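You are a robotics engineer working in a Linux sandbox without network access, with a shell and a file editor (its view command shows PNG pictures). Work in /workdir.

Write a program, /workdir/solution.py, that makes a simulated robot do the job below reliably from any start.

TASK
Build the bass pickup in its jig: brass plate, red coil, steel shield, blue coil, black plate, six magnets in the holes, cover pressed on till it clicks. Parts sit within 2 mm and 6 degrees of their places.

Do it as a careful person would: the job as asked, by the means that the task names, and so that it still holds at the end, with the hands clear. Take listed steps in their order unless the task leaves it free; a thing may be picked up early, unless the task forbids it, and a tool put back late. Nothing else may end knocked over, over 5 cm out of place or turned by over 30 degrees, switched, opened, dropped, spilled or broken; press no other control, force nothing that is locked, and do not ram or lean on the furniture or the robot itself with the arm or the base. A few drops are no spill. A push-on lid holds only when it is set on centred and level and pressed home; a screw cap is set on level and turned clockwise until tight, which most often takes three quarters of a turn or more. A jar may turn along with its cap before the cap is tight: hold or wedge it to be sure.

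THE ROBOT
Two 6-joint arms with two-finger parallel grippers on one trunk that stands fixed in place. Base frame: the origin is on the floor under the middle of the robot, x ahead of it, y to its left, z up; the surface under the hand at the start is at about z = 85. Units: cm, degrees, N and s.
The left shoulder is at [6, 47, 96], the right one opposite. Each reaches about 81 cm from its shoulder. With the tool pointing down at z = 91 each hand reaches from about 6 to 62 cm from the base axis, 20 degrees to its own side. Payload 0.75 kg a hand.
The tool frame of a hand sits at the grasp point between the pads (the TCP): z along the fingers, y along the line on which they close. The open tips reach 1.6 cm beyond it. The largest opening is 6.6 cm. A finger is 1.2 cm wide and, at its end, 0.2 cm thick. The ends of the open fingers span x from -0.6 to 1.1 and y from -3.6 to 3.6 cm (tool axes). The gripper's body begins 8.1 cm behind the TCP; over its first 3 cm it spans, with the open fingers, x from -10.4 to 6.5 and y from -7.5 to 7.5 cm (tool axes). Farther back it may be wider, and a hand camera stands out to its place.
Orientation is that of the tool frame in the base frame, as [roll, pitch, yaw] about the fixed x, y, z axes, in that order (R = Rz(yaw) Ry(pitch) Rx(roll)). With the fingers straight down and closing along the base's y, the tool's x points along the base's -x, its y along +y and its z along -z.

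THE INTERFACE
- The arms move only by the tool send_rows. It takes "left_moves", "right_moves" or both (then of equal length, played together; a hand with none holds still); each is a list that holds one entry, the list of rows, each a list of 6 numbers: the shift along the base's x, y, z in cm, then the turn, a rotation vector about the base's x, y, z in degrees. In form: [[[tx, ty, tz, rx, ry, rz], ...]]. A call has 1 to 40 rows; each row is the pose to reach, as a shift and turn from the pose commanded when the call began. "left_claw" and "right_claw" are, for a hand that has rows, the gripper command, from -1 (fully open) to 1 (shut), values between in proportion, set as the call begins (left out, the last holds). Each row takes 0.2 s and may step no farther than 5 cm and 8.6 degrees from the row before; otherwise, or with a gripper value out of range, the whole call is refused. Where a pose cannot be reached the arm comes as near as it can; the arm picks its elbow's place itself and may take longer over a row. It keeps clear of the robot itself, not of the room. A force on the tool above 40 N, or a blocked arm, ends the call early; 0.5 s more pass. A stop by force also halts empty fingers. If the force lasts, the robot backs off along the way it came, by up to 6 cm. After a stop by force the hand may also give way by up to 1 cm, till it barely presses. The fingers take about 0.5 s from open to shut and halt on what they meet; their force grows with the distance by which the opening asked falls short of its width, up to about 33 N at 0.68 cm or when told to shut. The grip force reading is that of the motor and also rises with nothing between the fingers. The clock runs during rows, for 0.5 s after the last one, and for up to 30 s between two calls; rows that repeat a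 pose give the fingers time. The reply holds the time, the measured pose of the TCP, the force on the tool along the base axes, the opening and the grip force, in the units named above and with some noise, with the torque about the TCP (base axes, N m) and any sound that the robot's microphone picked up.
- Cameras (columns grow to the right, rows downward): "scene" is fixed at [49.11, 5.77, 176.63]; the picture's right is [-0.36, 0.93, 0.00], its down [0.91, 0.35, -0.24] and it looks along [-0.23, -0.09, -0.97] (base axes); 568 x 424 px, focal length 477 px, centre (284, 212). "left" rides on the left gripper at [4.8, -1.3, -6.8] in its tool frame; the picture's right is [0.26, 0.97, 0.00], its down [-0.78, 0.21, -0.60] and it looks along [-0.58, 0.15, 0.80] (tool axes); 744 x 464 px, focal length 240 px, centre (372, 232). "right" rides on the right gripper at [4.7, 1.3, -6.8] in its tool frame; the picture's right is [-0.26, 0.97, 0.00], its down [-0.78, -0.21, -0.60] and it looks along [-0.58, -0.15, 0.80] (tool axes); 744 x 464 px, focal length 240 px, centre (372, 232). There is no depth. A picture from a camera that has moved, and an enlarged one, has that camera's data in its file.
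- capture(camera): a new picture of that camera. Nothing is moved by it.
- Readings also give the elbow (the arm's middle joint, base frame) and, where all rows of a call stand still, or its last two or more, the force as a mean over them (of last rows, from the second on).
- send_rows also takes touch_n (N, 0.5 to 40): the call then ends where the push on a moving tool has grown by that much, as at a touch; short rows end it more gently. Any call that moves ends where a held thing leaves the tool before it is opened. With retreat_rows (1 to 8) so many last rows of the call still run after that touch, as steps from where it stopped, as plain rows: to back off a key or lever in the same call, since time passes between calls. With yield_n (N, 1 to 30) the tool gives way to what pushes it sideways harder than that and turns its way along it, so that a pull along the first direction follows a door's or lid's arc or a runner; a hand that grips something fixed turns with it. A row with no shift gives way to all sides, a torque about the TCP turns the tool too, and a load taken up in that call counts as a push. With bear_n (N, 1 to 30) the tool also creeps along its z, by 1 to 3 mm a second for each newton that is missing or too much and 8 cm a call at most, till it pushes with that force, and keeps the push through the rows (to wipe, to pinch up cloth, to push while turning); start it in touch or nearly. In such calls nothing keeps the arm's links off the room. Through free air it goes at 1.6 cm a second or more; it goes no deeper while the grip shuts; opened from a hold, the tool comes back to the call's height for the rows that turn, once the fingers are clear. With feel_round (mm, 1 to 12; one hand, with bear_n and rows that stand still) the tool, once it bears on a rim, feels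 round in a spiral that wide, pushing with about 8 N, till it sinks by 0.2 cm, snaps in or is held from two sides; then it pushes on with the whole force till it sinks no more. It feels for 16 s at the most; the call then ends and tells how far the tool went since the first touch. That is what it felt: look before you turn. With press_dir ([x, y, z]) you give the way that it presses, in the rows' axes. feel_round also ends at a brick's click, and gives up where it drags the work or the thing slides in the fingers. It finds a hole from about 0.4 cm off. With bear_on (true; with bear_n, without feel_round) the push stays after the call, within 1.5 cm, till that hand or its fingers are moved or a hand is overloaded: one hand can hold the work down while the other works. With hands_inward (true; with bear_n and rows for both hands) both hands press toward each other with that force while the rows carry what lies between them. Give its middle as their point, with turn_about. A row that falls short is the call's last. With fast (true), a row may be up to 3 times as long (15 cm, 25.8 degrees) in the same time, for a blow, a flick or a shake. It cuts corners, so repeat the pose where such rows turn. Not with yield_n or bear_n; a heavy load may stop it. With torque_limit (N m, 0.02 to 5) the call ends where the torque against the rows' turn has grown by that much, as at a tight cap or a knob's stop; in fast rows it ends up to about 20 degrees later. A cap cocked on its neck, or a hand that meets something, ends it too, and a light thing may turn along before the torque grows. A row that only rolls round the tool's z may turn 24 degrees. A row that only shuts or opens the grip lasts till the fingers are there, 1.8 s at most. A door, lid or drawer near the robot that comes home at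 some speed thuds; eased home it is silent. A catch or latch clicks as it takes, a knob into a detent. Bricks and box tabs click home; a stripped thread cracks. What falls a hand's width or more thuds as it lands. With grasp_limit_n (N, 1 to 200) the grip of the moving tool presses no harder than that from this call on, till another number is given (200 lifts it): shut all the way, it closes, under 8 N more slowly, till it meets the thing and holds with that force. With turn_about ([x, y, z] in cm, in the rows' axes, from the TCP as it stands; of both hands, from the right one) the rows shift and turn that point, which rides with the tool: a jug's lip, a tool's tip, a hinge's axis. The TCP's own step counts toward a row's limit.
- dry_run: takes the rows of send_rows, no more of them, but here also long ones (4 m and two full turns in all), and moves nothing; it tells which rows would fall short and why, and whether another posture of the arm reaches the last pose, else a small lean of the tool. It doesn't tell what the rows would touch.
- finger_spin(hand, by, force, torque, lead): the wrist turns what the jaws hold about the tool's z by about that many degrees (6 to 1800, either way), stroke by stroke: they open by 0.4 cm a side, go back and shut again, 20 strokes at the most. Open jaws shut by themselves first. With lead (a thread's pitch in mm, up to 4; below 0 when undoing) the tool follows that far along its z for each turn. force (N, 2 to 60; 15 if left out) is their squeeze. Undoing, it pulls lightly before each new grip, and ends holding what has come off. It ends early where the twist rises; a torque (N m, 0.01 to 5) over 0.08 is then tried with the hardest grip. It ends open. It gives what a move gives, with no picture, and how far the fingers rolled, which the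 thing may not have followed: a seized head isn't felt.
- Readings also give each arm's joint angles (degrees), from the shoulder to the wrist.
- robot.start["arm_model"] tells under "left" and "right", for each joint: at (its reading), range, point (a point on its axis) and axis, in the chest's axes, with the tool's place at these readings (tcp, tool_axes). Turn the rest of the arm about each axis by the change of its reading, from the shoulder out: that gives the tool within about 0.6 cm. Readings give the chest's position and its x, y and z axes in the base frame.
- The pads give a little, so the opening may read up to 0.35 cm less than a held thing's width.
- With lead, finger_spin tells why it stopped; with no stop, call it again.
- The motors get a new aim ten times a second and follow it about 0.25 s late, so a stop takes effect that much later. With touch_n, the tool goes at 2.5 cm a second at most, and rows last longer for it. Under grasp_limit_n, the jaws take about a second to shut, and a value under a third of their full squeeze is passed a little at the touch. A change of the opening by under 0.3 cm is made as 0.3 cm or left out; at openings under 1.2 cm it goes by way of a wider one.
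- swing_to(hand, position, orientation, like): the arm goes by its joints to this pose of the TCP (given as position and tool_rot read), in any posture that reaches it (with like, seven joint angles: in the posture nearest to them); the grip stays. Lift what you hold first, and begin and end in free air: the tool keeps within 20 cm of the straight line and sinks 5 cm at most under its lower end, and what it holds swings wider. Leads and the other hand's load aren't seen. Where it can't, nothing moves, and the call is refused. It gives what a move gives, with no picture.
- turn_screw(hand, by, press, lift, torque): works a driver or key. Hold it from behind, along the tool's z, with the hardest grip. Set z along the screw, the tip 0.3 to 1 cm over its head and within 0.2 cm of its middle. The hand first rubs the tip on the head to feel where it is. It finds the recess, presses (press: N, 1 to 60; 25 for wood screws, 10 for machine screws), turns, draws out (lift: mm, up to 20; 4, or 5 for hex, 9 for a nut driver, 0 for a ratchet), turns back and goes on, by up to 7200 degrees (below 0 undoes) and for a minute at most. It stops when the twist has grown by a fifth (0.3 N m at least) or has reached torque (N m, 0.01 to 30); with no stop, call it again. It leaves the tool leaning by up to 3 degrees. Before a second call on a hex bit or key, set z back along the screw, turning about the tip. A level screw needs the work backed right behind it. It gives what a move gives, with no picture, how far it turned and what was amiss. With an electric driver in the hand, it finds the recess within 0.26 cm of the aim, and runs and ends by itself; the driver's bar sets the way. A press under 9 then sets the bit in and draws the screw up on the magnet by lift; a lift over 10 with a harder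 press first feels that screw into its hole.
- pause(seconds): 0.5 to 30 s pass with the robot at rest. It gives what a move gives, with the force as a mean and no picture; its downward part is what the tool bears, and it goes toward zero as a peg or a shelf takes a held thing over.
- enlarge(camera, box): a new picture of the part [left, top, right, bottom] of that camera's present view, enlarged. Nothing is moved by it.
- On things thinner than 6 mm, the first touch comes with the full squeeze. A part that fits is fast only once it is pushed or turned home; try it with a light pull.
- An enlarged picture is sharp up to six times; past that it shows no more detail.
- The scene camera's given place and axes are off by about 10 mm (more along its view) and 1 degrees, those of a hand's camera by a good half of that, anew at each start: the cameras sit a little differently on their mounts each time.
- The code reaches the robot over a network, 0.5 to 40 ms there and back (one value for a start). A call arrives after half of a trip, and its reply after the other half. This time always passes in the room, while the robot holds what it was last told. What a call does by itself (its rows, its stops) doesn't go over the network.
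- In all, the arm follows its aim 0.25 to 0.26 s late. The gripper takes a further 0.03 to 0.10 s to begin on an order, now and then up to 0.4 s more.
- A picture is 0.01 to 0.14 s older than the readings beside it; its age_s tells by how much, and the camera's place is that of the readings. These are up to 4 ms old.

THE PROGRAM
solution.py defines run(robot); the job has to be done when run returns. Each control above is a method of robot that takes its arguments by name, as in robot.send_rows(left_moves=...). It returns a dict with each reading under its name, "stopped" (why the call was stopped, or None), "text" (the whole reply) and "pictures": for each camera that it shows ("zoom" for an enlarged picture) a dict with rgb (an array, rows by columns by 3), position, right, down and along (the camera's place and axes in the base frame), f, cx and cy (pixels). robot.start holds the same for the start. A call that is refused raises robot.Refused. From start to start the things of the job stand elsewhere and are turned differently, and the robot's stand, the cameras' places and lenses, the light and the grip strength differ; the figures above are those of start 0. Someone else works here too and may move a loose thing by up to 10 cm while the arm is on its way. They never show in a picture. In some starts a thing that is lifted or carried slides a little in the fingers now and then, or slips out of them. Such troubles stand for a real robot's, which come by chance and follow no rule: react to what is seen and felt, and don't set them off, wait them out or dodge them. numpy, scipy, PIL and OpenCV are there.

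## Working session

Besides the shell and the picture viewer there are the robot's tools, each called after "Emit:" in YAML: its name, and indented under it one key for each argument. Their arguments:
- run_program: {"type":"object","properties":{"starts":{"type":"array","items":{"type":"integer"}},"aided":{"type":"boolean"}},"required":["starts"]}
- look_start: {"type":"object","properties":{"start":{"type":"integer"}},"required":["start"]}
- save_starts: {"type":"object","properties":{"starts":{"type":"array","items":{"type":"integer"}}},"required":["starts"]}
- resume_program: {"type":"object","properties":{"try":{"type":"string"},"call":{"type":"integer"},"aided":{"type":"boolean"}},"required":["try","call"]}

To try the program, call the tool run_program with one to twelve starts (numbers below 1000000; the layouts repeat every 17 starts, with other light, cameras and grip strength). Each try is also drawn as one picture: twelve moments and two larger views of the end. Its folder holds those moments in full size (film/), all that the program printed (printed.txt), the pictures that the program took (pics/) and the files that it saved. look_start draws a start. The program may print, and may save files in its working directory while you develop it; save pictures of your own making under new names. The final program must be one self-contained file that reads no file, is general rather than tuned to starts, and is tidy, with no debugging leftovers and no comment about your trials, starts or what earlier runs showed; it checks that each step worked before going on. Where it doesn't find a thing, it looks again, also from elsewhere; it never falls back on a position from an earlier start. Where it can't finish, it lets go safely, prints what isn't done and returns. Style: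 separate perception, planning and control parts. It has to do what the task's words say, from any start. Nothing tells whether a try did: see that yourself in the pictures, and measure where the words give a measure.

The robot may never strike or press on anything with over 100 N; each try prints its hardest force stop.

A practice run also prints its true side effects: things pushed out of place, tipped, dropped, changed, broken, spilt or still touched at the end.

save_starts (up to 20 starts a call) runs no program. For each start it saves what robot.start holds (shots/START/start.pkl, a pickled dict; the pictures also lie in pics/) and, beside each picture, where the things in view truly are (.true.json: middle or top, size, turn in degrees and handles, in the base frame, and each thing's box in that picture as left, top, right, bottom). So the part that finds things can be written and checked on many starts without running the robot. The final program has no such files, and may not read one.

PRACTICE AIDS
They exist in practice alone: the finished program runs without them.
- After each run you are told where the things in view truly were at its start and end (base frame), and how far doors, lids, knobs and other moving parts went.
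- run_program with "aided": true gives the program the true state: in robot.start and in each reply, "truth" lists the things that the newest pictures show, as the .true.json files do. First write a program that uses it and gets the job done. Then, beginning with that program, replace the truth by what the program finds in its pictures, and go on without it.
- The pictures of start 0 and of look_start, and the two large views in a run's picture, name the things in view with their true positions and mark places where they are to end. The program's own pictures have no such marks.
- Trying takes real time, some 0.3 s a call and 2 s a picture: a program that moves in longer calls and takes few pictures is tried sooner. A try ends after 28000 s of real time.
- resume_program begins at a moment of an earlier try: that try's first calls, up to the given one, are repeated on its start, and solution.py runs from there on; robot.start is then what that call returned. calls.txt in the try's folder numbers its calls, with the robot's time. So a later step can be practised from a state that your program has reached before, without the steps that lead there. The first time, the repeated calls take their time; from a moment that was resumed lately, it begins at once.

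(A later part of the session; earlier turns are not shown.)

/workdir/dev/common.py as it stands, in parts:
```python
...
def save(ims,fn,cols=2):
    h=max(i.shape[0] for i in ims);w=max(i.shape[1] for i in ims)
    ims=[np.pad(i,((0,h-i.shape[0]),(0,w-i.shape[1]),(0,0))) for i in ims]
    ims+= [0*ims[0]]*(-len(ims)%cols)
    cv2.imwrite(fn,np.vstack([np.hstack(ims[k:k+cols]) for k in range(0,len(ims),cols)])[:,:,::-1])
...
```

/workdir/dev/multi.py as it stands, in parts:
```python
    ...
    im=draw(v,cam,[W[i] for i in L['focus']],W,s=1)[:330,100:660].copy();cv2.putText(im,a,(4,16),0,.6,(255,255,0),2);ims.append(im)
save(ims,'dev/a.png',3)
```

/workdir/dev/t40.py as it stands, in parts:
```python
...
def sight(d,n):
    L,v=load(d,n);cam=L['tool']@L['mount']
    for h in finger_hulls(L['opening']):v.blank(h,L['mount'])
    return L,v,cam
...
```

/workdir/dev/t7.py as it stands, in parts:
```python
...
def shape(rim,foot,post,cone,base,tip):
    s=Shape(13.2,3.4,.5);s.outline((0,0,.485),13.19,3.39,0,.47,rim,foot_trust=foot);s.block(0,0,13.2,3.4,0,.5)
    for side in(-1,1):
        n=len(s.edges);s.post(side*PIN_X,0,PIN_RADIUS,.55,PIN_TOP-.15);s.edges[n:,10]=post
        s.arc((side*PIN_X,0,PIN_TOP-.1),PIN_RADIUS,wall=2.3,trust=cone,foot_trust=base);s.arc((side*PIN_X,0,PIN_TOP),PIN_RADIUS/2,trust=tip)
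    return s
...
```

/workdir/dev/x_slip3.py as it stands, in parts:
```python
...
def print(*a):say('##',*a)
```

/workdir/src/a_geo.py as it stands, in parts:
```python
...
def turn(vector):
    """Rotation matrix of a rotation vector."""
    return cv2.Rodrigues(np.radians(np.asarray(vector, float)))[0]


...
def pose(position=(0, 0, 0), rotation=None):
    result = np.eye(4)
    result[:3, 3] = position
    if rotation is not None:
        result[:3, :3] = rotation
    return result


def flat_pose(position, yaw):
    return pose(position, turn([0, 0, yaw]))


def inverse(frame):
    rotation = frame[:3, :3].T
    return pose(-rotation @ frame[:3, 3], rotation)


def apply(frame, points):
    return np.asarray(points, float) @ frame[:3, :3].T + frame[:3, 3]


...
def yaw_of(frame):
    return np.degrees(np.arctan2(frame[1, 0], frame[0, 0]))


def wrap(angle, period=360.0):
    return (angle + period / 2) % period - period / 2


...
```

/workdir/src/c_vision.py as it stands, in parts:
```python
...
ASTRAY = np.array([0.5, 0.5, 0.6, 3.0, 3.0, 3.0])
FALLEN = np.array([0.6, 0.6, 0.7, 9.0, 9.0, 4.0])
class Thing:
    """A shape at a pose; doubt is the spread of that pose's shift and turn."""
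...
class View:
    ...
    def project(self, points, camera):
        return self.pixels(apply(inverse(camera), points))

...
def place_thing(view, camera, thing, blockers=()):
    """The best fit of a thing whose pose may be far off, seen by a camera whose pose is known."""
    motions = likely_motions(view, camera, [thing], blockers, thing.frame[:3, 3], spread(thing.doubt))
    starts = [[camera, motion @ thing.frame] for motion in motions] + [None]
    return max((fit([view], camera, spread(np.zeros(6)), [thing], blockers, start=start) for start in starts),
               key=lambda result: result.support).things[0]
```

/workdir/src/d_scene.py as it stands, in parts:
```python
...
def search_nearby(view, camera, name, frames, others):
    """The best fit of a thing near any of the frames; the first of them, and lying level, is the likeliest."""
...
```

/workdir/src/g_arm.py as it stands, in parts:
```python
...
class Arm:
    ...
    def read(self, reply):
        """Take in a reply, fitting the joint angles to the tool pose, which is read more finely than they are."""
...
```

```bash
cd /workdir && cat > dev/t44.py <<'EOF'
# offline: tilt of fallen parts from the first close view of each take
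exec(open('dev/t40.py').read().rsplit('if __name__',1)[0])
import re
def lean_of(frame):return np.degrees(np.arccos(np.clip(frame[2,2],-1,1)))
for d in sys.argv[1:]:
    tr=open(d+'/trace.txt').read();last=None
    for m in re.finditer(r'== take (.*?) (left|right) tilt (\d+).*?\n  L(\d+) ',tr):
        L,v,cam=sight(d,int(m[4]));name=m[1]
        T=[t for t in L['truth'] if t['name']==name]
        if not T or not L['focus'] or T[0]['centre']==last:continue
        last=T[0]['centre'];tilt=min(T[0]['tilt'],180-T[0]['tilt'])
        if tilt<3:continue
        W=[Thing(x,f) for x,f in L['post']];t=W.pop(L['focus'][0]);f=L['things'][L['focus'][0]][1]
        a=search_nearby(v,cam,name,[t.frame],W);t0=time.time()
        b=place_thing(v,cam,Thing(name,a.frame,FALLEN),W);t1=time.time()
        top=pose([0,0,t.shape.blocks[0][1][2]])
        cs=[place_thing(v,cam,Thing(name,a.frame@top@pose((0,0,0),turn([r,0,0]))@inverse(top),ASTRAY*[1,1,1,2,2,1]),W) for r in(-16,0,16)];t2=time.time()
        c=max(cs,key=lambda x:x.support)
        print(d[-3:],m[4],name[:5],'true',tilt,'| now %.0f %.2f | fallen %.0f %.2f %.1fs | rolls %.0f %.2f %.1fs'%(lean_of(a.frame),a.support,lean_of(b.frame),b.support,t1-t0,lean_of(c.frame),c.support,t2-t1),flush=True)
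EOF
timeout 560 python dev/t44.py runs/037_* runs/036_start17[28]
```

```text
128 24 red c true 3 | now 3 0.85 | fallen 4 0.82 2.6s | rolls 2 0.86 4.3s
128 37 steel true 3 | now 2 0.89 | fallen 2 0.90 1.7s | rolls 5 0.90 2.6s
129 11 brass true 12 | now 13 0.82 | fallen 13 0.83 2.0s | rolls 13 0.83 3.0s
129 24 red c true 10 | now 2 0.74 | fallen 7 0.77 1.7s | rolls 5 0.76 2.2s
129 37 steel true 3 | now 2 0.84 | fallen 3 0.84 1.2s | rolls 6 0.89 1.4s
129 50 blue  true 16 | now 12 0.69 | fallen 13 0.69 2.2s | rolls 13 0.70 2.5s
130 24 brass true 7 | now 7 0.82 | fallen 7 0.81 0.9s | rolls 7 0.85 3.2s
130 45 red c true 32 | now 33 0.94 | fallen 32 0.95 1.4s | rolls 32 0.94 2.3s
130 69 steel true 7 | now 6 0.96 | fallen 7 0.97 1.5s | rolls 8 0.97 2.0s
130 77 steel true 7 | now 7 0.98 | fallen 8 0.98 1.8s | rolls 7 0.99 2.6s
131 30 brass true 12 | now 13 0.78 | fallen 13 0.78 1.4s | rolls 13 0.77 2.8s
131 43 red c true 19 | now 4 0.68 | fallen 18 0.73 1.7s | rolls 19 0.74 1.9s
131 46 red c true 83 | now 7 0.21 | fallen 8 0.32 1.4s | rolls 16 0.30 1.7s
131 86 steel true 6 | now 4 0.92 | fallen 5 0.91 1.1s | rolls 5 0.92 1.7s
131 88 steel true 11 | now 5 0.27 | fallen 11 0.38 1.1s | rolls 20 0.35 1.1s
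131 95 steel true 12 | now 9 0.81 | fallen 11 0.83 1.3s | rolls 16 0.82 1.3s
132 16 brass true 14 | now 6 0.53 | fallen 10 0.56 1.7s | rolls 15 0.82 3.2s
132 30 red c true 8 | now 1 0.77 | fallen 5 0.80 1.1s | rolls 15 0.77 1.6s
132 45 steel true 7 | now 6 0.94 | fallen 8 0.95 1.3s | rolls 8 0.95 1.3s
135 18 brass true 17 | now 17 0.74 | fallen 17 0.70 0.5s | rolls 17 0.79 0.8s
135 72 blue  true 17 | now 8 0.84 | fallen 15 0.84 1.2s | rolls 14 0.86 1.7s
172 14 brass true 8 | now 6 0.64 | fallen 8 0.77 1.3s | rolls 8 0.80 4.1s
172 52 steel true 19 | now 16 0.88 | fallen 17 0.87 1.4s | rolls 22 0.87 1.3s
172 59 steel true 14 | now 3 0.77 | fallen 11 0.84 1.2s | rolls 15 0.85 1.3s
178 59 brass true 12 | now 13 0.80 | fallen 13 0.70 1.5s | rolls 12 0.77 3.4s
178 67 red c true 29 | now 0 0.40 | fallen 15 0.48 2.2s | rolls 28 0.84 3.5s
178 100 steel true 11 | now 10 0.89 | fallen 12 0.89 1.5s | rolls 11 0.89 2.4s
172 69 brass true 7 | now 4 0.57 | fallen 7 0.75 2.4s | rolls 7 0.76 4.2s
178 26 brass true 17 | now 17 0.73 | fallen 18 0.76 0.6s | rolls 18 0.75 3.3s
```

```bash
cd /workdir && awk '/DROP steel/{f=1} /DROP blue/{f=0} f' runs/037_start135/trace.txt | grep -v "^  L.*ok=1\|stock\|unproven" | cut -c1-150 | head -50; cat > dev/t45.py <<'EOF'
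exec(open('dev/t40.py').read().rsplit('if __name__',1)[0])
ims=[]
for d,n in (('runs/036_start172',20),('runs/036_start178',14),('runs/037_start129',1)):
    L,v,cam=sight(d,n);J=dict(L['post'])['jig'];J=flat_pose(J[:3,3],wrap(yaw_of(J)-90,180)+90);im=v.rgb.copy()
    for a in (8.5,12,16,20,24,28):
        for b in(-6,-3,0,3):
            p=v.project(apply(J,[a,b,0]),cam);cv2.circle(im,tuple(int(x) for x in p),3,(255,0,0),-1)
            if b==0:cv2.putText(im,str(a),tuple(int(x) for x in p),0,.45,(255,255,0),1)
    ims.append(im[:330])
save(ims,'dev/a.png',2)
EOF
python dev/t45.py
```

```text
DROP steel shield 0.9195378386017263 [38.83 -0.55 92.64] [([39.5, -0.6, 85.1], [85.0, 85.2], 90.0, 0)]
## Trying again, as dropped steel shield.
== survey c192 t=383
== drag_clear steel shield c203 t=409
== press     c204 t=425
  shut: opening 0.00 force 26.0
  settle 0.1 n=3 [-0.04  0.07 -0.02 -1.27 -2.33 -0.03] 
  !! c210 4 None 
  !! c211 4 None 
## Trying again, as the steel shield is not where it was.
== survey c214 t=449
  grip room 0.8 back 1.5 hind 0.10 lean 0 [39.02 12.2  85.  ] [([39.6, 12.2, 85.1], 92.0, 0)]
== take steel shield left tilt 0 c226 t=489
  settle 0.25 n=1 [ 0.04  0.02  0.02 -0.34 -0.03  0.02] 
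  settle 0.1 n=1 [-0.05 -0.02  0.03 -0.31  0.02  0.06] 
  sink 0.8 n=0 [-0.05 -0.02  0.08 -0.31  0.02  0.06] 
  sink 0.2 n=3 [-0.11  0.   -0.32 -0.12  0.36 -0.08] B
  sink 0.15 n=3 [-0.18  0.06 -0.34  0.38  0.99 -0.2 ] B
  shut: opening 0.00 force 25.6
## Trying again, as the fingers missed the steel shield.
== drag_clear steel shield c242 t=512
== press     c242 t=512
  shut: opening 0.00 force 25.7
  settle 0.1 n=1 [ 0.08 -0.04  0.07 -0.16  0.86 -0.45] 
  !! c246 4 None 
  !! c247 4 None 
## Trying again, as the steel shield is not where it was.
== survey c250 t=533
  grip room 1.6 back 1.5 hind 0.00 lean 0 [38.6  13.09 85.  ] [([39.1, 13.1, 85.1], 97.0, 0)]
== take steel shield left tilt 0 c262 t=573
  settle 0.25 n=2 [-0.   -0.07  0.26 -0.09 -0.49  0.38] 
  settle 0.15 n=1 [ 0.04  0.01 -0.11  0.02 -0.19  0.4 ] 
  sink 0.8 n=1 [ 0.03  0.02  0.05  0.01 -0.17  0.4 ] 
  sink 0.2 n=2 [ 0.04 -0.02 -0.04  0.04 -0.13  0.39] 
  sink 0.15 n=0 [ 0.04 -0.02 -0.04  0.04 -0.13  0.39] 
  shut: opening 0.00 force 25.6
## Trying again, as the fingers missed the steel shield.
  grip room 0.8 back 3.0 hind 0.11 lean 0 [38.58 13.01 85.  ] [([39.1, 13.1, 85.1], 97.0, 0)]
== take steel shield left tilt 0 c276 t=593
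  settle 0.25 n=1 [-0.06  0.03  0.15 -0.16  0.24 -0.29] 
  closer steel shield 732/67 [0. 0. 0. 0. 0. 0.]
  settle 0.1 n=1 [-0.08  0.04 -0.11 -0.15  0.19 -0.54] 
  sink 0.8 n=1 [-0.01  0.02  0.05 -0.24  0.16 -0.54] 
  sink 0.2 n=2 [-0.02  0.    0.04 -0.23  0.19 -0.48] 
  sink 0.15 n=0 [-0.02  0.    0.04 -0.23  0.19 -0.48] 
  shut: opening 2.57 force 32.3
== insert   c287 t=608
  settle 0.25 n=1 [ 0.   -0.02 -0.19  0.07 -0.35 -0.15] 
  settle 0.15 n=1 [-0.04 -0.02  0.02  0.   -0.35 -0.17] 
  settle 0.05 n=3 [ 0.03 -0.03  0.04 -0.35 -0.63 -0.19] 
```

View /workdir/dev/a.png

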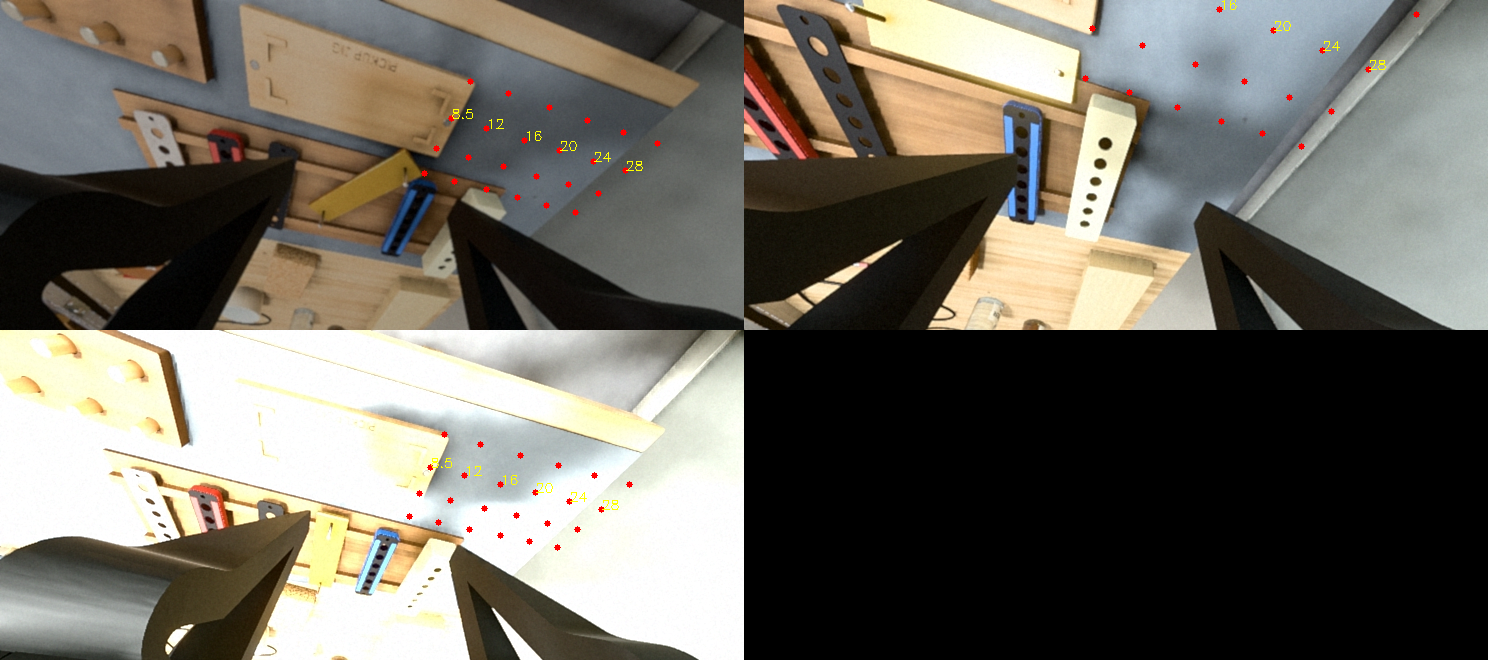

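```bash
cd /workdir && wc -l src/*.py && cat dev/build.sh && cat src/i_job.py
```

```text
   95 src/a_geo.py
  164 src/b_shapes.py
  316 src/c_vision.py
  186 src/d_scene.py
  137 src/e_eye.py
  162 src/e_stock.py
  176 src/f_plan.py
  249 src/g_arm.py
  248 src/h_hand.py
  227 src/i_job.py
 1960 total
#!/bin/bash
# usage: dev/build.sh [extra files appended]
cd /workdir; cat src/*.py "$@" > solution.py; python -m py_compile solution.py && wc -l solution.py


# ======================================================================================
# The job.
# ======================================================================================

LAYERS = ('brass plate', 'red coil', 'steel shield', 'blue coil', 'black plate')
ATTEMPTS = 8


class Job:
    def __init__(self, robot):
        self.robot = robot
        self.stock = Stock()
        self.hands = {side: Hand(robot, side, self.stock) for side in ('left', 'right')}
        self.hand = None      # the one that is over the bench
        self.overhead = None  # the scene camera's corrected pose
        self.vantages = []
        self.to_do = [*LAYERS, *['magnet'] * len(HOLES), 'cover', 'pressing the cover home']

    @property
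    def shoulders(self):
        return {side: hand.arm.shoulder for side, hand in self.hands.items()}

    def use(self, side):
        """Leave the room over the bench to this hand, or to none."""
        if self.hand not in (None, self.hands.get(side)):
            self.hand.travel(self.hand.parking(), opening=FULL_OPENING)
        self.hand = self.hands.get(side)
        return self.hand

    def look_from(self, side, vantage, sights):
        """Add a hand's view from there to the sights, if it makes sense; tells whether it did."""
        hand = self.use(side)
        hand.travel(vantage)
        sensible = hand.look()
        if sensible:
            sights.append((hand.eye.view, hand.eye.camera))
        return sensible

    def survey(self):
        """Find what is missing with the scene camera, then check it all and search on with the hands' cameras."""
        stock, sights, searched = self.stock, [], 0
        self.use(None)
        scene = View(self.robot.capture(camera='scene')['pictures']['scene'])
        stock.proven = {thing for thing in stock.things if not thing.loose}
        first = 'jig' not in stock.named
        stock.guess_missing(scene, scene.camera if first else self.overhead)
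        if first:
            self.overhead = stock.gauge(scene)
            self.vantages = plan_vantages(stock.named.values())
        for count, vantage in enumerate(self.vantages, 1):
            if self.look_from(*vantage, sights):
                stock.review(*sights[-1])
            if count >= 4:
                stock.prove_missing(sights[searched:])
                searched = len(sights)
                if not stock.unproven:
                    break
        if not first and self.to_do[0] in stock.unproven:
            stock.prove_on_jig(sights, self.to_do[0])
        for name in stock.unproven:
            if name in stock.last_known and name not in FURNISHINGS:
                self.hunt(name, sights)
        stock.conclude(sights)

    def hunt(self, name, sights):
        """Look from close by wherever a part seems to have fallen."""
        for frame in self.stock.suspect(sights, name):
            if name in self.stock.unproven and self.look_from(*plan_close_look(frame, self.shoulders), sights):
                self.stock.prove_fallen(*sights[-1], name, frame)

    def seat(self, name, along=0.0):
        return self.stock.stack @ pose([along, 0, HANDLING[name].level])

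    def locate(self, name):
        """The loose part of that name; the steel shield is known only beside the black plate."""
        stock = self.stock
        needed = {'magnet': ['magnet rack'], 'steel shield': GREYS}.get(name, [name])
        if not set(stock.named) >= {'jig', *needed}:
            self.survey()
        for other in ('jig', *needed):
            if other not in stock.named:
                raise Trouble(f'the {other} is not to be found')
        if name != 'magnet':
            return stock.named[name]
        if not stock.magnets:
            stock.add(stock.named['magnet rack'])
        return max(stock.magnets, key=lambda magnet: magnet.frame[1, 3])

    def inspect(self, thing, seat):
        """Look at a thing that should now lie in its seat; tells whether it does."""
        eye, handling, magnet = self.hand.eye, HANDLING[thing.name], thing.name == 'magnet'
        thing.frame, thing.doubt = seat, RELEASED
        self.hand.look(thing)
        if thing.support < (0.55 if magnet else 0.7):
            eye.look_closer(thing, [raised(seat, handling.entry / 2)], self.stock.things)
        heights = end_heights(thing.frame, thing.shape, seat)
        aside = norm(difference(thing.frame, seat)[:2])
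        if heights.mean() < -0.25 or magnet and aside > PITCH / 2 or miscoloured(eye.view, eye.camera, thing):
            thing.support = 0.0  # these were the edges of what lies below it or beside it
        if self.stock.jig_astray or not thing.shown or aside > 0.25 or heights.max() > handling.proud:
            return False
        seated = Thing(thing.name, seat, ROUGH / 6)
        thing.frame = place_thing(eye.view, eye.camera, seated, self.stock.besides(thing)).frame
        return True

    def verify(self, thing, seat_of, grip):
        """Inspect a thing from one side after another, until it is seen to lie in its seat."""
        for vantage in plan_inspections(seat_of(), grip):
            self.use(grip.side).travel(vantage, opening=FULL_OPENING)
            if self.inspect(thing, seat_of()):
                return True
        return False

    def press(self, thing, forces):
        magnet = thing.name == 'magnet'
        grip = list_grips([thing.frame], [(0, 0, thing.shape.blocks[0][1][2])], self.shoulders, magnet)[0]
        opening = 0.0 if magnet else thing.shape.size[1] - 1.1
        return self.use(grip.side).press(spun(thing.frame, grip.take_yaw) @ grip.hold, opening, forces)

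    def bed_in(self, thing, seat_of, grip):
        """See to it that a thing just let go lies in its seat, with a light push where it hangs."""
        seated = self.inspect(thing, seat_of())
        self.hand.withdraw()
        seated = seated or self.verify(thing, seat_of, grip)
        for force in HANDLING[thing.name].pushes:
            if not seated and thing.name == 'magnet':  # it is hard to see, and may stand at any depth in its hole
                thing.frame = raised(seat_of(), HANDLING['magnet'].entry)
            elif seated or not thing.shown:
                break
            self.press(thing, [force])
            seated = self.verify(thing, seat_of, grip)
        if not thing.shown:
            raise Missing(thing)
        if not seated:
            raise Trouble(f'the {thing.name} did not settle in its place')
        self.stock.build_in(thing, seat_of())

    def drag_clear(self, thing):
        """Slide a part that has fallen too near the jig along it, to where the fingers have room."""
        shift = plan_drag(thing, self.stock.named['jig'])
        top = flat_pose(apply(thing.frame, [0, 0, thing.shape.blocks[0][1][2]]), yaw_of(thing.frame))
        grip = list_grips([top, moved(top, shift)], [(0, 0, 0)], self.shoulders, False)[0]
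        hand = self.use(grip.side)
        hand.press(spun(top, grip.take_yaw) @ grip.hold, 0.0, [4], shift)
        thing.frame = moved(thing.frame, shift)
        raise Missing(thing)

    def install(self, name, along):
        thing = self.locate(name)
        grip = plan_transfer(thing, self.seat(name, along), self.shoulders, self.stock.besides(thing))
        if (name != 'magnet' and covers(self.stock.named['jig'], thing.frame[:3, 3], 4.5)
                and hindrance(thing, grip, self.stock.besides(thing)) > 0.3):
            self.drag_clear(thing)
        hand = self.use(grip.side)

        def seat_of():
            return spun(self.seat(name, along), grip.seat_yaw)

        hand.take(thing, grip)
        try:
            hand.insert(seat_of, HANDLING[name])
        except Trouble:
            if hand.holding or not covers(self.stock.named['jig'], hand.eye.held_frame[:3, 3]):
                raise
        self.bed_in(hand.release(), seat_of, grip)

    def close_cover(self):
        cover = self.stock.built[-1]
        if not self.press(cover, [16, 24, 30]):
            raise Trouble('the cover did not click')

    def recover(self, trouble):
        """Empty the hand, and drop the beliefs that the trouble has put in doubt."""
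        if self.hand:
            self.hand.clear()
        if isinstance(trouble, Missing):
            self.stock.lose(trouble.thing)
        if isinstance(trouble, Lost):
            self.use(None)
            self.stock.forget()
            for hand in self.hands.values():
                hand.arm.calibration.distrust()

    def persist(self, step, *arguments):
        """Carry out the next step, making a fresh start whenever it goes wrong."""
        last_trouble = None
        for _ in range(ATTEMPTS):
            try:
                self.recover(last_trouble)
                step(*arguments)
                self.to_do.pop(0)
                return
            except Trouble as trouble:
                print(f'Trying again, as {trouble}.')
                last_trouble = trouble
        raise Trouble(f'{ATTEMPTS} attempts at one step failed')

    def build(self):
        for hand in self.hands.values():
            hand.calibrate()
        for name in LAYERS:
            self.persist(self.install, name, 0.0)
        for along in sorted(HOLES, key=lambda along: -self.seat('magnet', along)[1, 3]):
            self.persist(self.install, 'magnet', along)
        self.persist(self.install, 'cover', 0.0)
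        self.persist(self.close_cover)

    def stand_back(self):
        for anywhere in (False, True, True):
            try:
                if self.hand:
                    self.hand.clear(anywhere)
                self.use(None)
            except Trouble as trouble:
                print(f'The hand is not clear yet, as {trouble}.')


def run(robot):
    job = Job(robot)
    try:
        job.build()
        print('The pickup is built.')
    except Trouble as trouble:
        print(f"Giving up, as {trouble}. Not done: {', '.join(job.to_do)}.")
    job.stand_back()
```

```bash
cd /workdir && cat src/e_stock.py src/f_plan.py
```

```text
# ======================================================================================
# Perception, part 4: what lies where.
# ======================================================================================

FENCE_PLAY = np.array([0.06, 0.06, 0, 0, 0, 0.4])  # how far the brass plate can shift and turn in the jig


class Stock:
    def __init__(self):
        self.named = {}           # the jig, the magnet rack and the parts that are yet to be built in
        self.magnets = []         # those that may still stand in their rack
        self.built = []
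        self.shift = np.zeros(6)  # of what is built, from the middle of the jig
        self.proven = set()       # the things that a hand's camera has borne out
        self.last_known = {}      # a pose for each name, from which to search for a part that may have fallen

    @property
    def things(self):
        return list(self.named.values()) + self.magnets + self.built

    @property
    def known(self):
        return [thing for thing in self.things if thing in self.proven]

    @property
    def stack(self):
        """The frame of the pickup that is being built."""
        return raised(moved(self.named['jig'].frame, self.shift), JIG_TOP)

    @property
    def unproven(self):
        done = [thing.name for thing in self.built]
        return [name for name in TINTS if self.named.get(name) not in self.proven and name not in done]

    @property
    def jig_astray(self):
        """Whether the latest look should have shown the jig, and showed neither it nor what is built in it."""
        jig, stacked = self.named['jig'], any(part.seen > 400 and part.support > 0.7 for part in self.built)
        return jig.seen > 150 and not jig.shown and not stacked

    def besides(self, thing):
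        return [other for other in self.things if other is not thing]

    def add(self, thing):
        thing.loose = True
        if thing.name == 'magnet':
            self.magnets.append(thing)
        else:
            self.named[thing.name] = thing
        if thing.name == 'magnet rack':
            self.magnets = []
            for socket in SOCKETS:
                self.add(Thing('magnet', thing.frame @ pose(socket), ROUGH))

    def remove(self, thing):
        self.named = {name: other for name, other in self.named.items() if other is not thing}
        self.magnets = [other for other in self.magnets if other is not thing and thing.name != 'magnet rack']

    def lose(self, thing):
        """Forget a thing that was not where it should be; with a magnet, what else was amiss at its rack."""
        self.remove(thing)
        self.last_known[thing.name] = thing.frame
        if thing.name == 'magnet':
            for other in self.things:
                if other.loose and other.name.startswith('magnet') and other.seen > 60 and not other.shown:
                    self.remove(other)

    def weed(self, spared):
        """Forget the loose things that the latest look shows to be gone."""
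        for thing in self.proven - set(spared):
            if thing.loose and thing in self.things and thing.seen > 200 and thing.support < 0.45:
                self.remove(thing)

    def forget(self):
        for thing in self.things:
            if thing.loose and not covers(self.named['jig'], thing.frame[:3, 3]):
                self.remove(thing)

    def build_in(self, thing, seat):
        """The pins line the parts up, so where each one is seen to lie tells where they all are."""
        self.remove(thing)
        self.built.append(thing)
        before, weight = self.stack, 0.15 if thing.name == 'magnet' else 0.5
        self.shift = np.clip(self.shift + weight * difference(thing.frame, seat), -FENCE_PLAY, FENCE_PLAY)
        thing.frame, thing.loose = seat, False
        for part in self.built:
            part.frame = self.stack @ inverse(before) @ part.frame
        thing.doubt = self.named['jig'].doubt = np.zeros(6)

    def stir(self):
        """Allow for a rack, and all on it, being dragged a little as something is taken from it."""
        for thing in self.things:
            if thing.loose:
                thing.doubt = np.maximum(thing.doubt, ROUGH / 3)

    def guess_missing(self, view, camera):
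        """Search a distant view for the things of which nothing is known."""
        for name in self.unproven:
            if name not in self.named:
                thing = search(view, camera, name, rests_of(name)[0], self.named.values())
                if thing:
                    self.add(Thing(name, thing.frame, ROUGH))

    def gauge(self, view):
        """Correct the things' places, and give the camera's, by how large the things look in a distant view."""
        adrift = [Thing(name, thing.frame, (3, 3, 0, 0, 0, 3)) for name, thing in self.named.items()]
        result = fit([view], view.camera, spread([0.1, 0.1, 3, 0.1, 0.1, 0.1]), adrift, reaches=(2, 2, 1.5, 1.5, 1.5))
        for thing in result.things:
            self.add(Thing(thing.name, thing.frame, ROUGH))
        return result.camera

    def review(self, view, camera):
        """Note which things the latest look bore out."""
        self.proven |= {thing for thing in self.named.values() if convincing(view, camera, thing)}

    def prove(self, finds):
        if any(finds):
            thing = max(filter(None, finds), key=lambda find: find.support * min(find.seen, 500) ** 0.3)
            self.add(thing)
            self.proven.add(thing)

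    def prove_missing(self, sights):
        """Search close views for the things that are not borne out yet."""
        for name in self.unproven:
            known = [thing for thing in self.named.values() if thing in self.proven]
            self.prove([search_closely(*sight, name, known, rests_of(name)) for sight in sights])

    def prove_on_jig(self, sights, name):
        """Search close views for a part that has come to lie on the jig, or on what is built in it."""
        top = max([BENCH + JIG_TOP] + [part.frame[2, 3] + part.shape.size[2] for part in self.built])
        others = [thing for thing in self.named.values() if thing.loose]
        finds = [search_closely(*sight, name, others, (top, top + 0.8)) for sight in sights]
        self.prove([find for find in finds if find and covers(self.named['jig'], find.frame[:3, 3], 1.0)
                    and find.frame[2, 3] > top - 0.15])

    def suspect(self, sights, name):
        """The three likeliest poses, well apart, at which a part may have fallen."""
        finds = [find for sight in sights for find in search_fallen(*sight, name, self.last_known[name], self.known)]
        frames = []
        for _, find in sorted(finds, key=itemgetter(0), reverse=True):
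            if all(norm(find.frame[:2, 3] - frame[:2, 3]) > 3 for frame in frames):
                frames.append(find.frame)
        return frames[:3]

    def prove_fallen(self, view, camera, name, frame):
        finds = search_fallen(view, camera, name, frame, self.known)
        self.prove([find for _, find in finds if find.support > 0.65 and convincing(view, camera, find)])

    def conclude(self, sights):
        """Drop what was not borne out, and name the darker of the two grey plates black."""
        for name in set(self.unproven) & set(self.named):
            self.remove(self.named[name])
        if 'jig' in self.named:
            self.named['jig'].loose = False
        if all(name in self.named for name in GREYS):
            plates = sorted((self.named[name] for name in GREYS), key=lambda plate: brightness(sights, plate))
            for name, plate in zip(GREYS, plates):
                plate.name, plate.shape = name, SHAPES[name]
                self.add(plate)
        self.last_known.update({name: thing.frame for name, thing in self.named.items()})


# ======================================================================================
# Planning: how to hold each thing so that one arm can both take it and set it down.
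# ======================================================================================

# Distances of the wrist from the shoulder. In a strained arm the joints' friction reads as an overload.
COMFORTABLE, STRAINED, FARTHEST = 56.0, 57.3, 59.3
WRIST = np.array([0, 0, -20.0])  # in the tool frame
TIP = np.array([0.23, 0, 1.7])   # the middle of the fingertips, in the tool frame
TIP_HALF_WIDTH = 0.48
CRUISE = BENCH + 7.5             # nothing on the way reaches up to this height


@dataclass
class Handling:
    """Heights of a thing's underside above its seat, and where the fingertips take it."""
    level: float          # of the seat above the jig's top
    entry: float          # where it meets the fences, the pins or the holes
    release: float        # where it is let go
    tips: float           # of the fingertips above its underside
    leeway: float         # how far it may be off sideways as it enters
    proud: float = 0.24   # where it counts as seated
    pushes: tuple = (6,)  # the forces with which it may be helped down


HANDLING = {
    'brass plate': Handling(0.0, FENCE, 0.04, 0.15, 0.03, pushes=()),
    'red coil': Handling(0.5, 2.4, 0.1, 0.3, 0.05),
    'steel shield': Handling(1.5, 1.4, 0.25, -0.15, 0.05),
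    'blue coil': Handling(1.7, 1.2, 0.1, 0.3, 0.05),
    'black plate': Handling(2.7, 0.2, 0.08, -0.12, 0.035),
    'magnet': Handling(0.5, 2.4, 1.4, 2.0, 0.05, pushes=(6, 10)),
    'cover': Handling(0.5, 2.4, 0.4, 1.2, 0.06, proud=0.6),
}
# Where to try a thing in turn, in its seat's frame; the camera judges its distance from the hand least well.
ENTRY_OFFSETS = ((0, 0, 0), (-0.03, 0, 0), (0.04, 0, 0), (-0.08, 0, 0), (0, 0.07, 0), (0, -0.07, 0))


@dataclass
class Grip:
    side: str
    hold: np.ndarray   # the tool's pose in the thing's frame
    take_yaw: float    # the thing looks the same turned by these, where it lies and where it goes
    seat_yaw: float
    cost: float
    room: float = 1.6  # how much wider than the thing the fingers stand as they come down


def pointing_down(position, yaw=0.0, tilt=0.0):
    """A tool pose with the fingers down, their tips swung by the tilt toward the yaw's direction."""
    return pose(position, turn([0, 0, yaw]) @ turn([0, -tilt, 0]) @ np.diag([-1.0, 1, -1]))


def tips_at(position, yaw=0.0, tilt=0.0):
    """The same, with the fingertips' lowest corner at the position's height."""
    return raised(pointing_down(position, yaw, tilt), TIP_HALF_WIDTH * np.sin(np.radians(tilt))) @ pose(-TIP)


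def spun(frame, yaw):
    return frame @ flat_pose((0, 0, 0), yaw)


def outward_yaw(frame, shoulder, round_thing):
    """The turn that leaves a thing looking the same and its x pointing most nearly away from the shoulder."""
    away = frame[:2, 3] - shoulder[:2]
    yaw = wrap(np.degrees(np.arctan2(away[1], away[0])) - yaw_of(frame))
    return yaw if round_thing else 180.0 * (abs(yaw) > 90)


def stretch(tool, shoulder):
    return norm(apply(raised(tool, 0.5), WRIST) - shoulder)


def list_grips(frames, spots, shoulders, round_thing):
    """The arms and holds, with the fingertips at one of the spots, that reach the frames; the easiest first."""
    grips = []
    for side, shoulder in shoulders.items():
        yaws = [outward_yaw(frame, shoulder, round_thing) for frame in frames]
        for tilt in range(10 * round_thing, 41, 2):
            for spot in spots:
                hold = tips_at(spot, 0, tilt)
                reach = max(stretch(spun(frame, yaw) @ hold, shoulder) for frame, yaw in zip(frames, yaws))
                if reach < FARTHEST:
                    cost = (tilt + max(0, tilt - 30) + 4 * abs(spot[0] + 1.5) + 0.1 * reach
                            + 8 * max(0.0, reach - COMFORTABLE) + 40 * max(0.0, reach - STRAINED))
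                    grips.append(Grip(side, hold, yaws[0], yaws[-1], cost))
    if not grips:
        raise Trouble('it is out of reach')
    return sorted(grips, key=lambda grip: grip.cost)


def hindrance(thing, grip, obstacles):
    """How deep the open fingers would reach into an obstacle, plus how near they would come to failed attempts."""
    tool = spun(thing.frame, grip.take_yaw) @ grip.hold
    fingers = finger_hulls(thing.shape.size[1] + grip.room)[::2]
    points = apply(tool, np.vstack([level for hull in fingers for level in np.linspace(hull[:4], hull[4:8], 6)]))
    depth = 0.0
    for obstacle in obstacles:
        lowest, highest = np.swapaxes(obstacle.shape.blocks, 0, 1) - np.array([[[0.1, 0.1, 9]], [[-0.1, -0.1, 0]]])
        local = apply(inverse(obstacle.frame), points)[:, None]
        depth = max(depth, np.minimum(local - lowest, highest - local).min(axis=2).max())
    return depth + sum(max(0.1, 0.4 - 0.2 * norm(apply(tool, TIP) - tips)) for tips in thing.tried)


def plan_transfer(thing, seat, shoulders, obstacles):
    """The easiest grip, unless it is hindered; then a tight one, wherever along the thing there is most room."""
    magnet = thing.name == 'magnet'
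    tips = max(HANDLING[thing.name].tips, BENCH - thing.frame[2, 3])

    def grips(backs):
        return list_grips([thing.frame, seat], [(-back, 0, tips) for back in ([0.0] if magnet else backs)],
                          shoulders, magnet)

    usual = grips([1.5, 2.0, 2.5])[0]
    if not hindrance(thing, usual, obstacles):
        return usual
    return min((replace(grip, room=0.8) for grip in grips(np.arange(-1.0, 3.1, 0.5))),
               key=lambda grip: grip.cost + 60 * hindrance(thing, grip, obstacles))


def plan_drag(thing, jig):
    """The shift that brings a thing beside the jig to its left end, away from the magnet rack."""
    along = jig.frame[:3, 0] * np.sign(jig.frame[1, 0])
    return along * (jig.shape.size[0] / 2 + 1.0 - along @ (thing.frame - jig.frame)[:3, 3])


def plan_vantages(things):
    """Hands and poses from which to look over the bench; the first four show the middle of it."""
    x, y = np.median([thing.frame[:2, 3] for thing in things], axis=0) if things else (48.0, 0.0)
    places = [('left', -13, 4, 17), ('left', -9, 4, 12), ('right', -13, -6, 17), ('right', -9, -6, 12),
              ('right', -7, -20, 16), ('right', -20, -16, 18), ('right', -4, -8, 16),
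              ('left', -7, 16, 16), ('left', -20, 10, 18), ('left', -4, 4, 16)]
    return [(side, pointing_down([x + ahead, y + aside, BENCH + height], 0, 10))
            for side, ahead, aside, height in places]


def plan_close_look(frame, shoulders):
    """A hand and a pose from which a part at about that pose shows between the open fingers."""
    level = flat_pose([*frame[:2, 3], CRUISE], yaw_of(frame))
    grip = list_grips([level], [(-1.5, 0, -0.5)], shoulders, False)[0]
    return grip.side, spun(level, grip.take_yaw) @ grip.hold


def plan_sighting(seat, handling, side):
    """Where to hold a thing so that the camera sees past it to its seat; side 1 is away from the robot."""
    aside = raised(seat, max(handling.entry + 3.0, 4.0))
    return aside @ pose([-3.0, 4.0 * side * np.sign(seat[0, 1]), 0])


def plan_inspections(seat, grip):
    return [seat @ pose(offset) @ grip.hold for offset in ((0, 0, 5), (-3, 3, 6), (-3, -3, 6))]


def plan_return(origin, taken_with, held, shoulder):
    """How to lay a held thing back: level, unless it has turned so far in the fingers that this strains the arm."""
    if stretch(origin @ inverse(held.frame), shoulder) < max(STRAINED, stretch(taken_with, shoulder)) + 0.3:
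        return origin
    leaning = pose(origin[:3, 3], (taken_with @ held.frame)[:3, :3])
    return raised(leaning, -end_heights(leaning, held.shape, origin).min())


def release_height(held, handling):
    """How near its seat a held thing can come, given that the fingertips may reach below it."""
    tips = apply(inverse(held.frame), TIP + np.outer([-1, 1], [TIP_HALF_WIDTH, 0, 0]))
    return max(handling.release, 0.03 - tips[:, 2].min())


def skew(error):
    """How much a difference of two poses is turned; a lean counts for less than a turn about the upright."""
    return norm(error[3:] * [0.4, 0.4, 1])


def end_heights(frame, shape, seat):
    """How high above the seat the two ends of a shape at that pose are."""
    return apply(inverse(seat) @ frame, np.outer([1, -1], [shape.size[0] / 2, 0, 0]))[:, 2]
```

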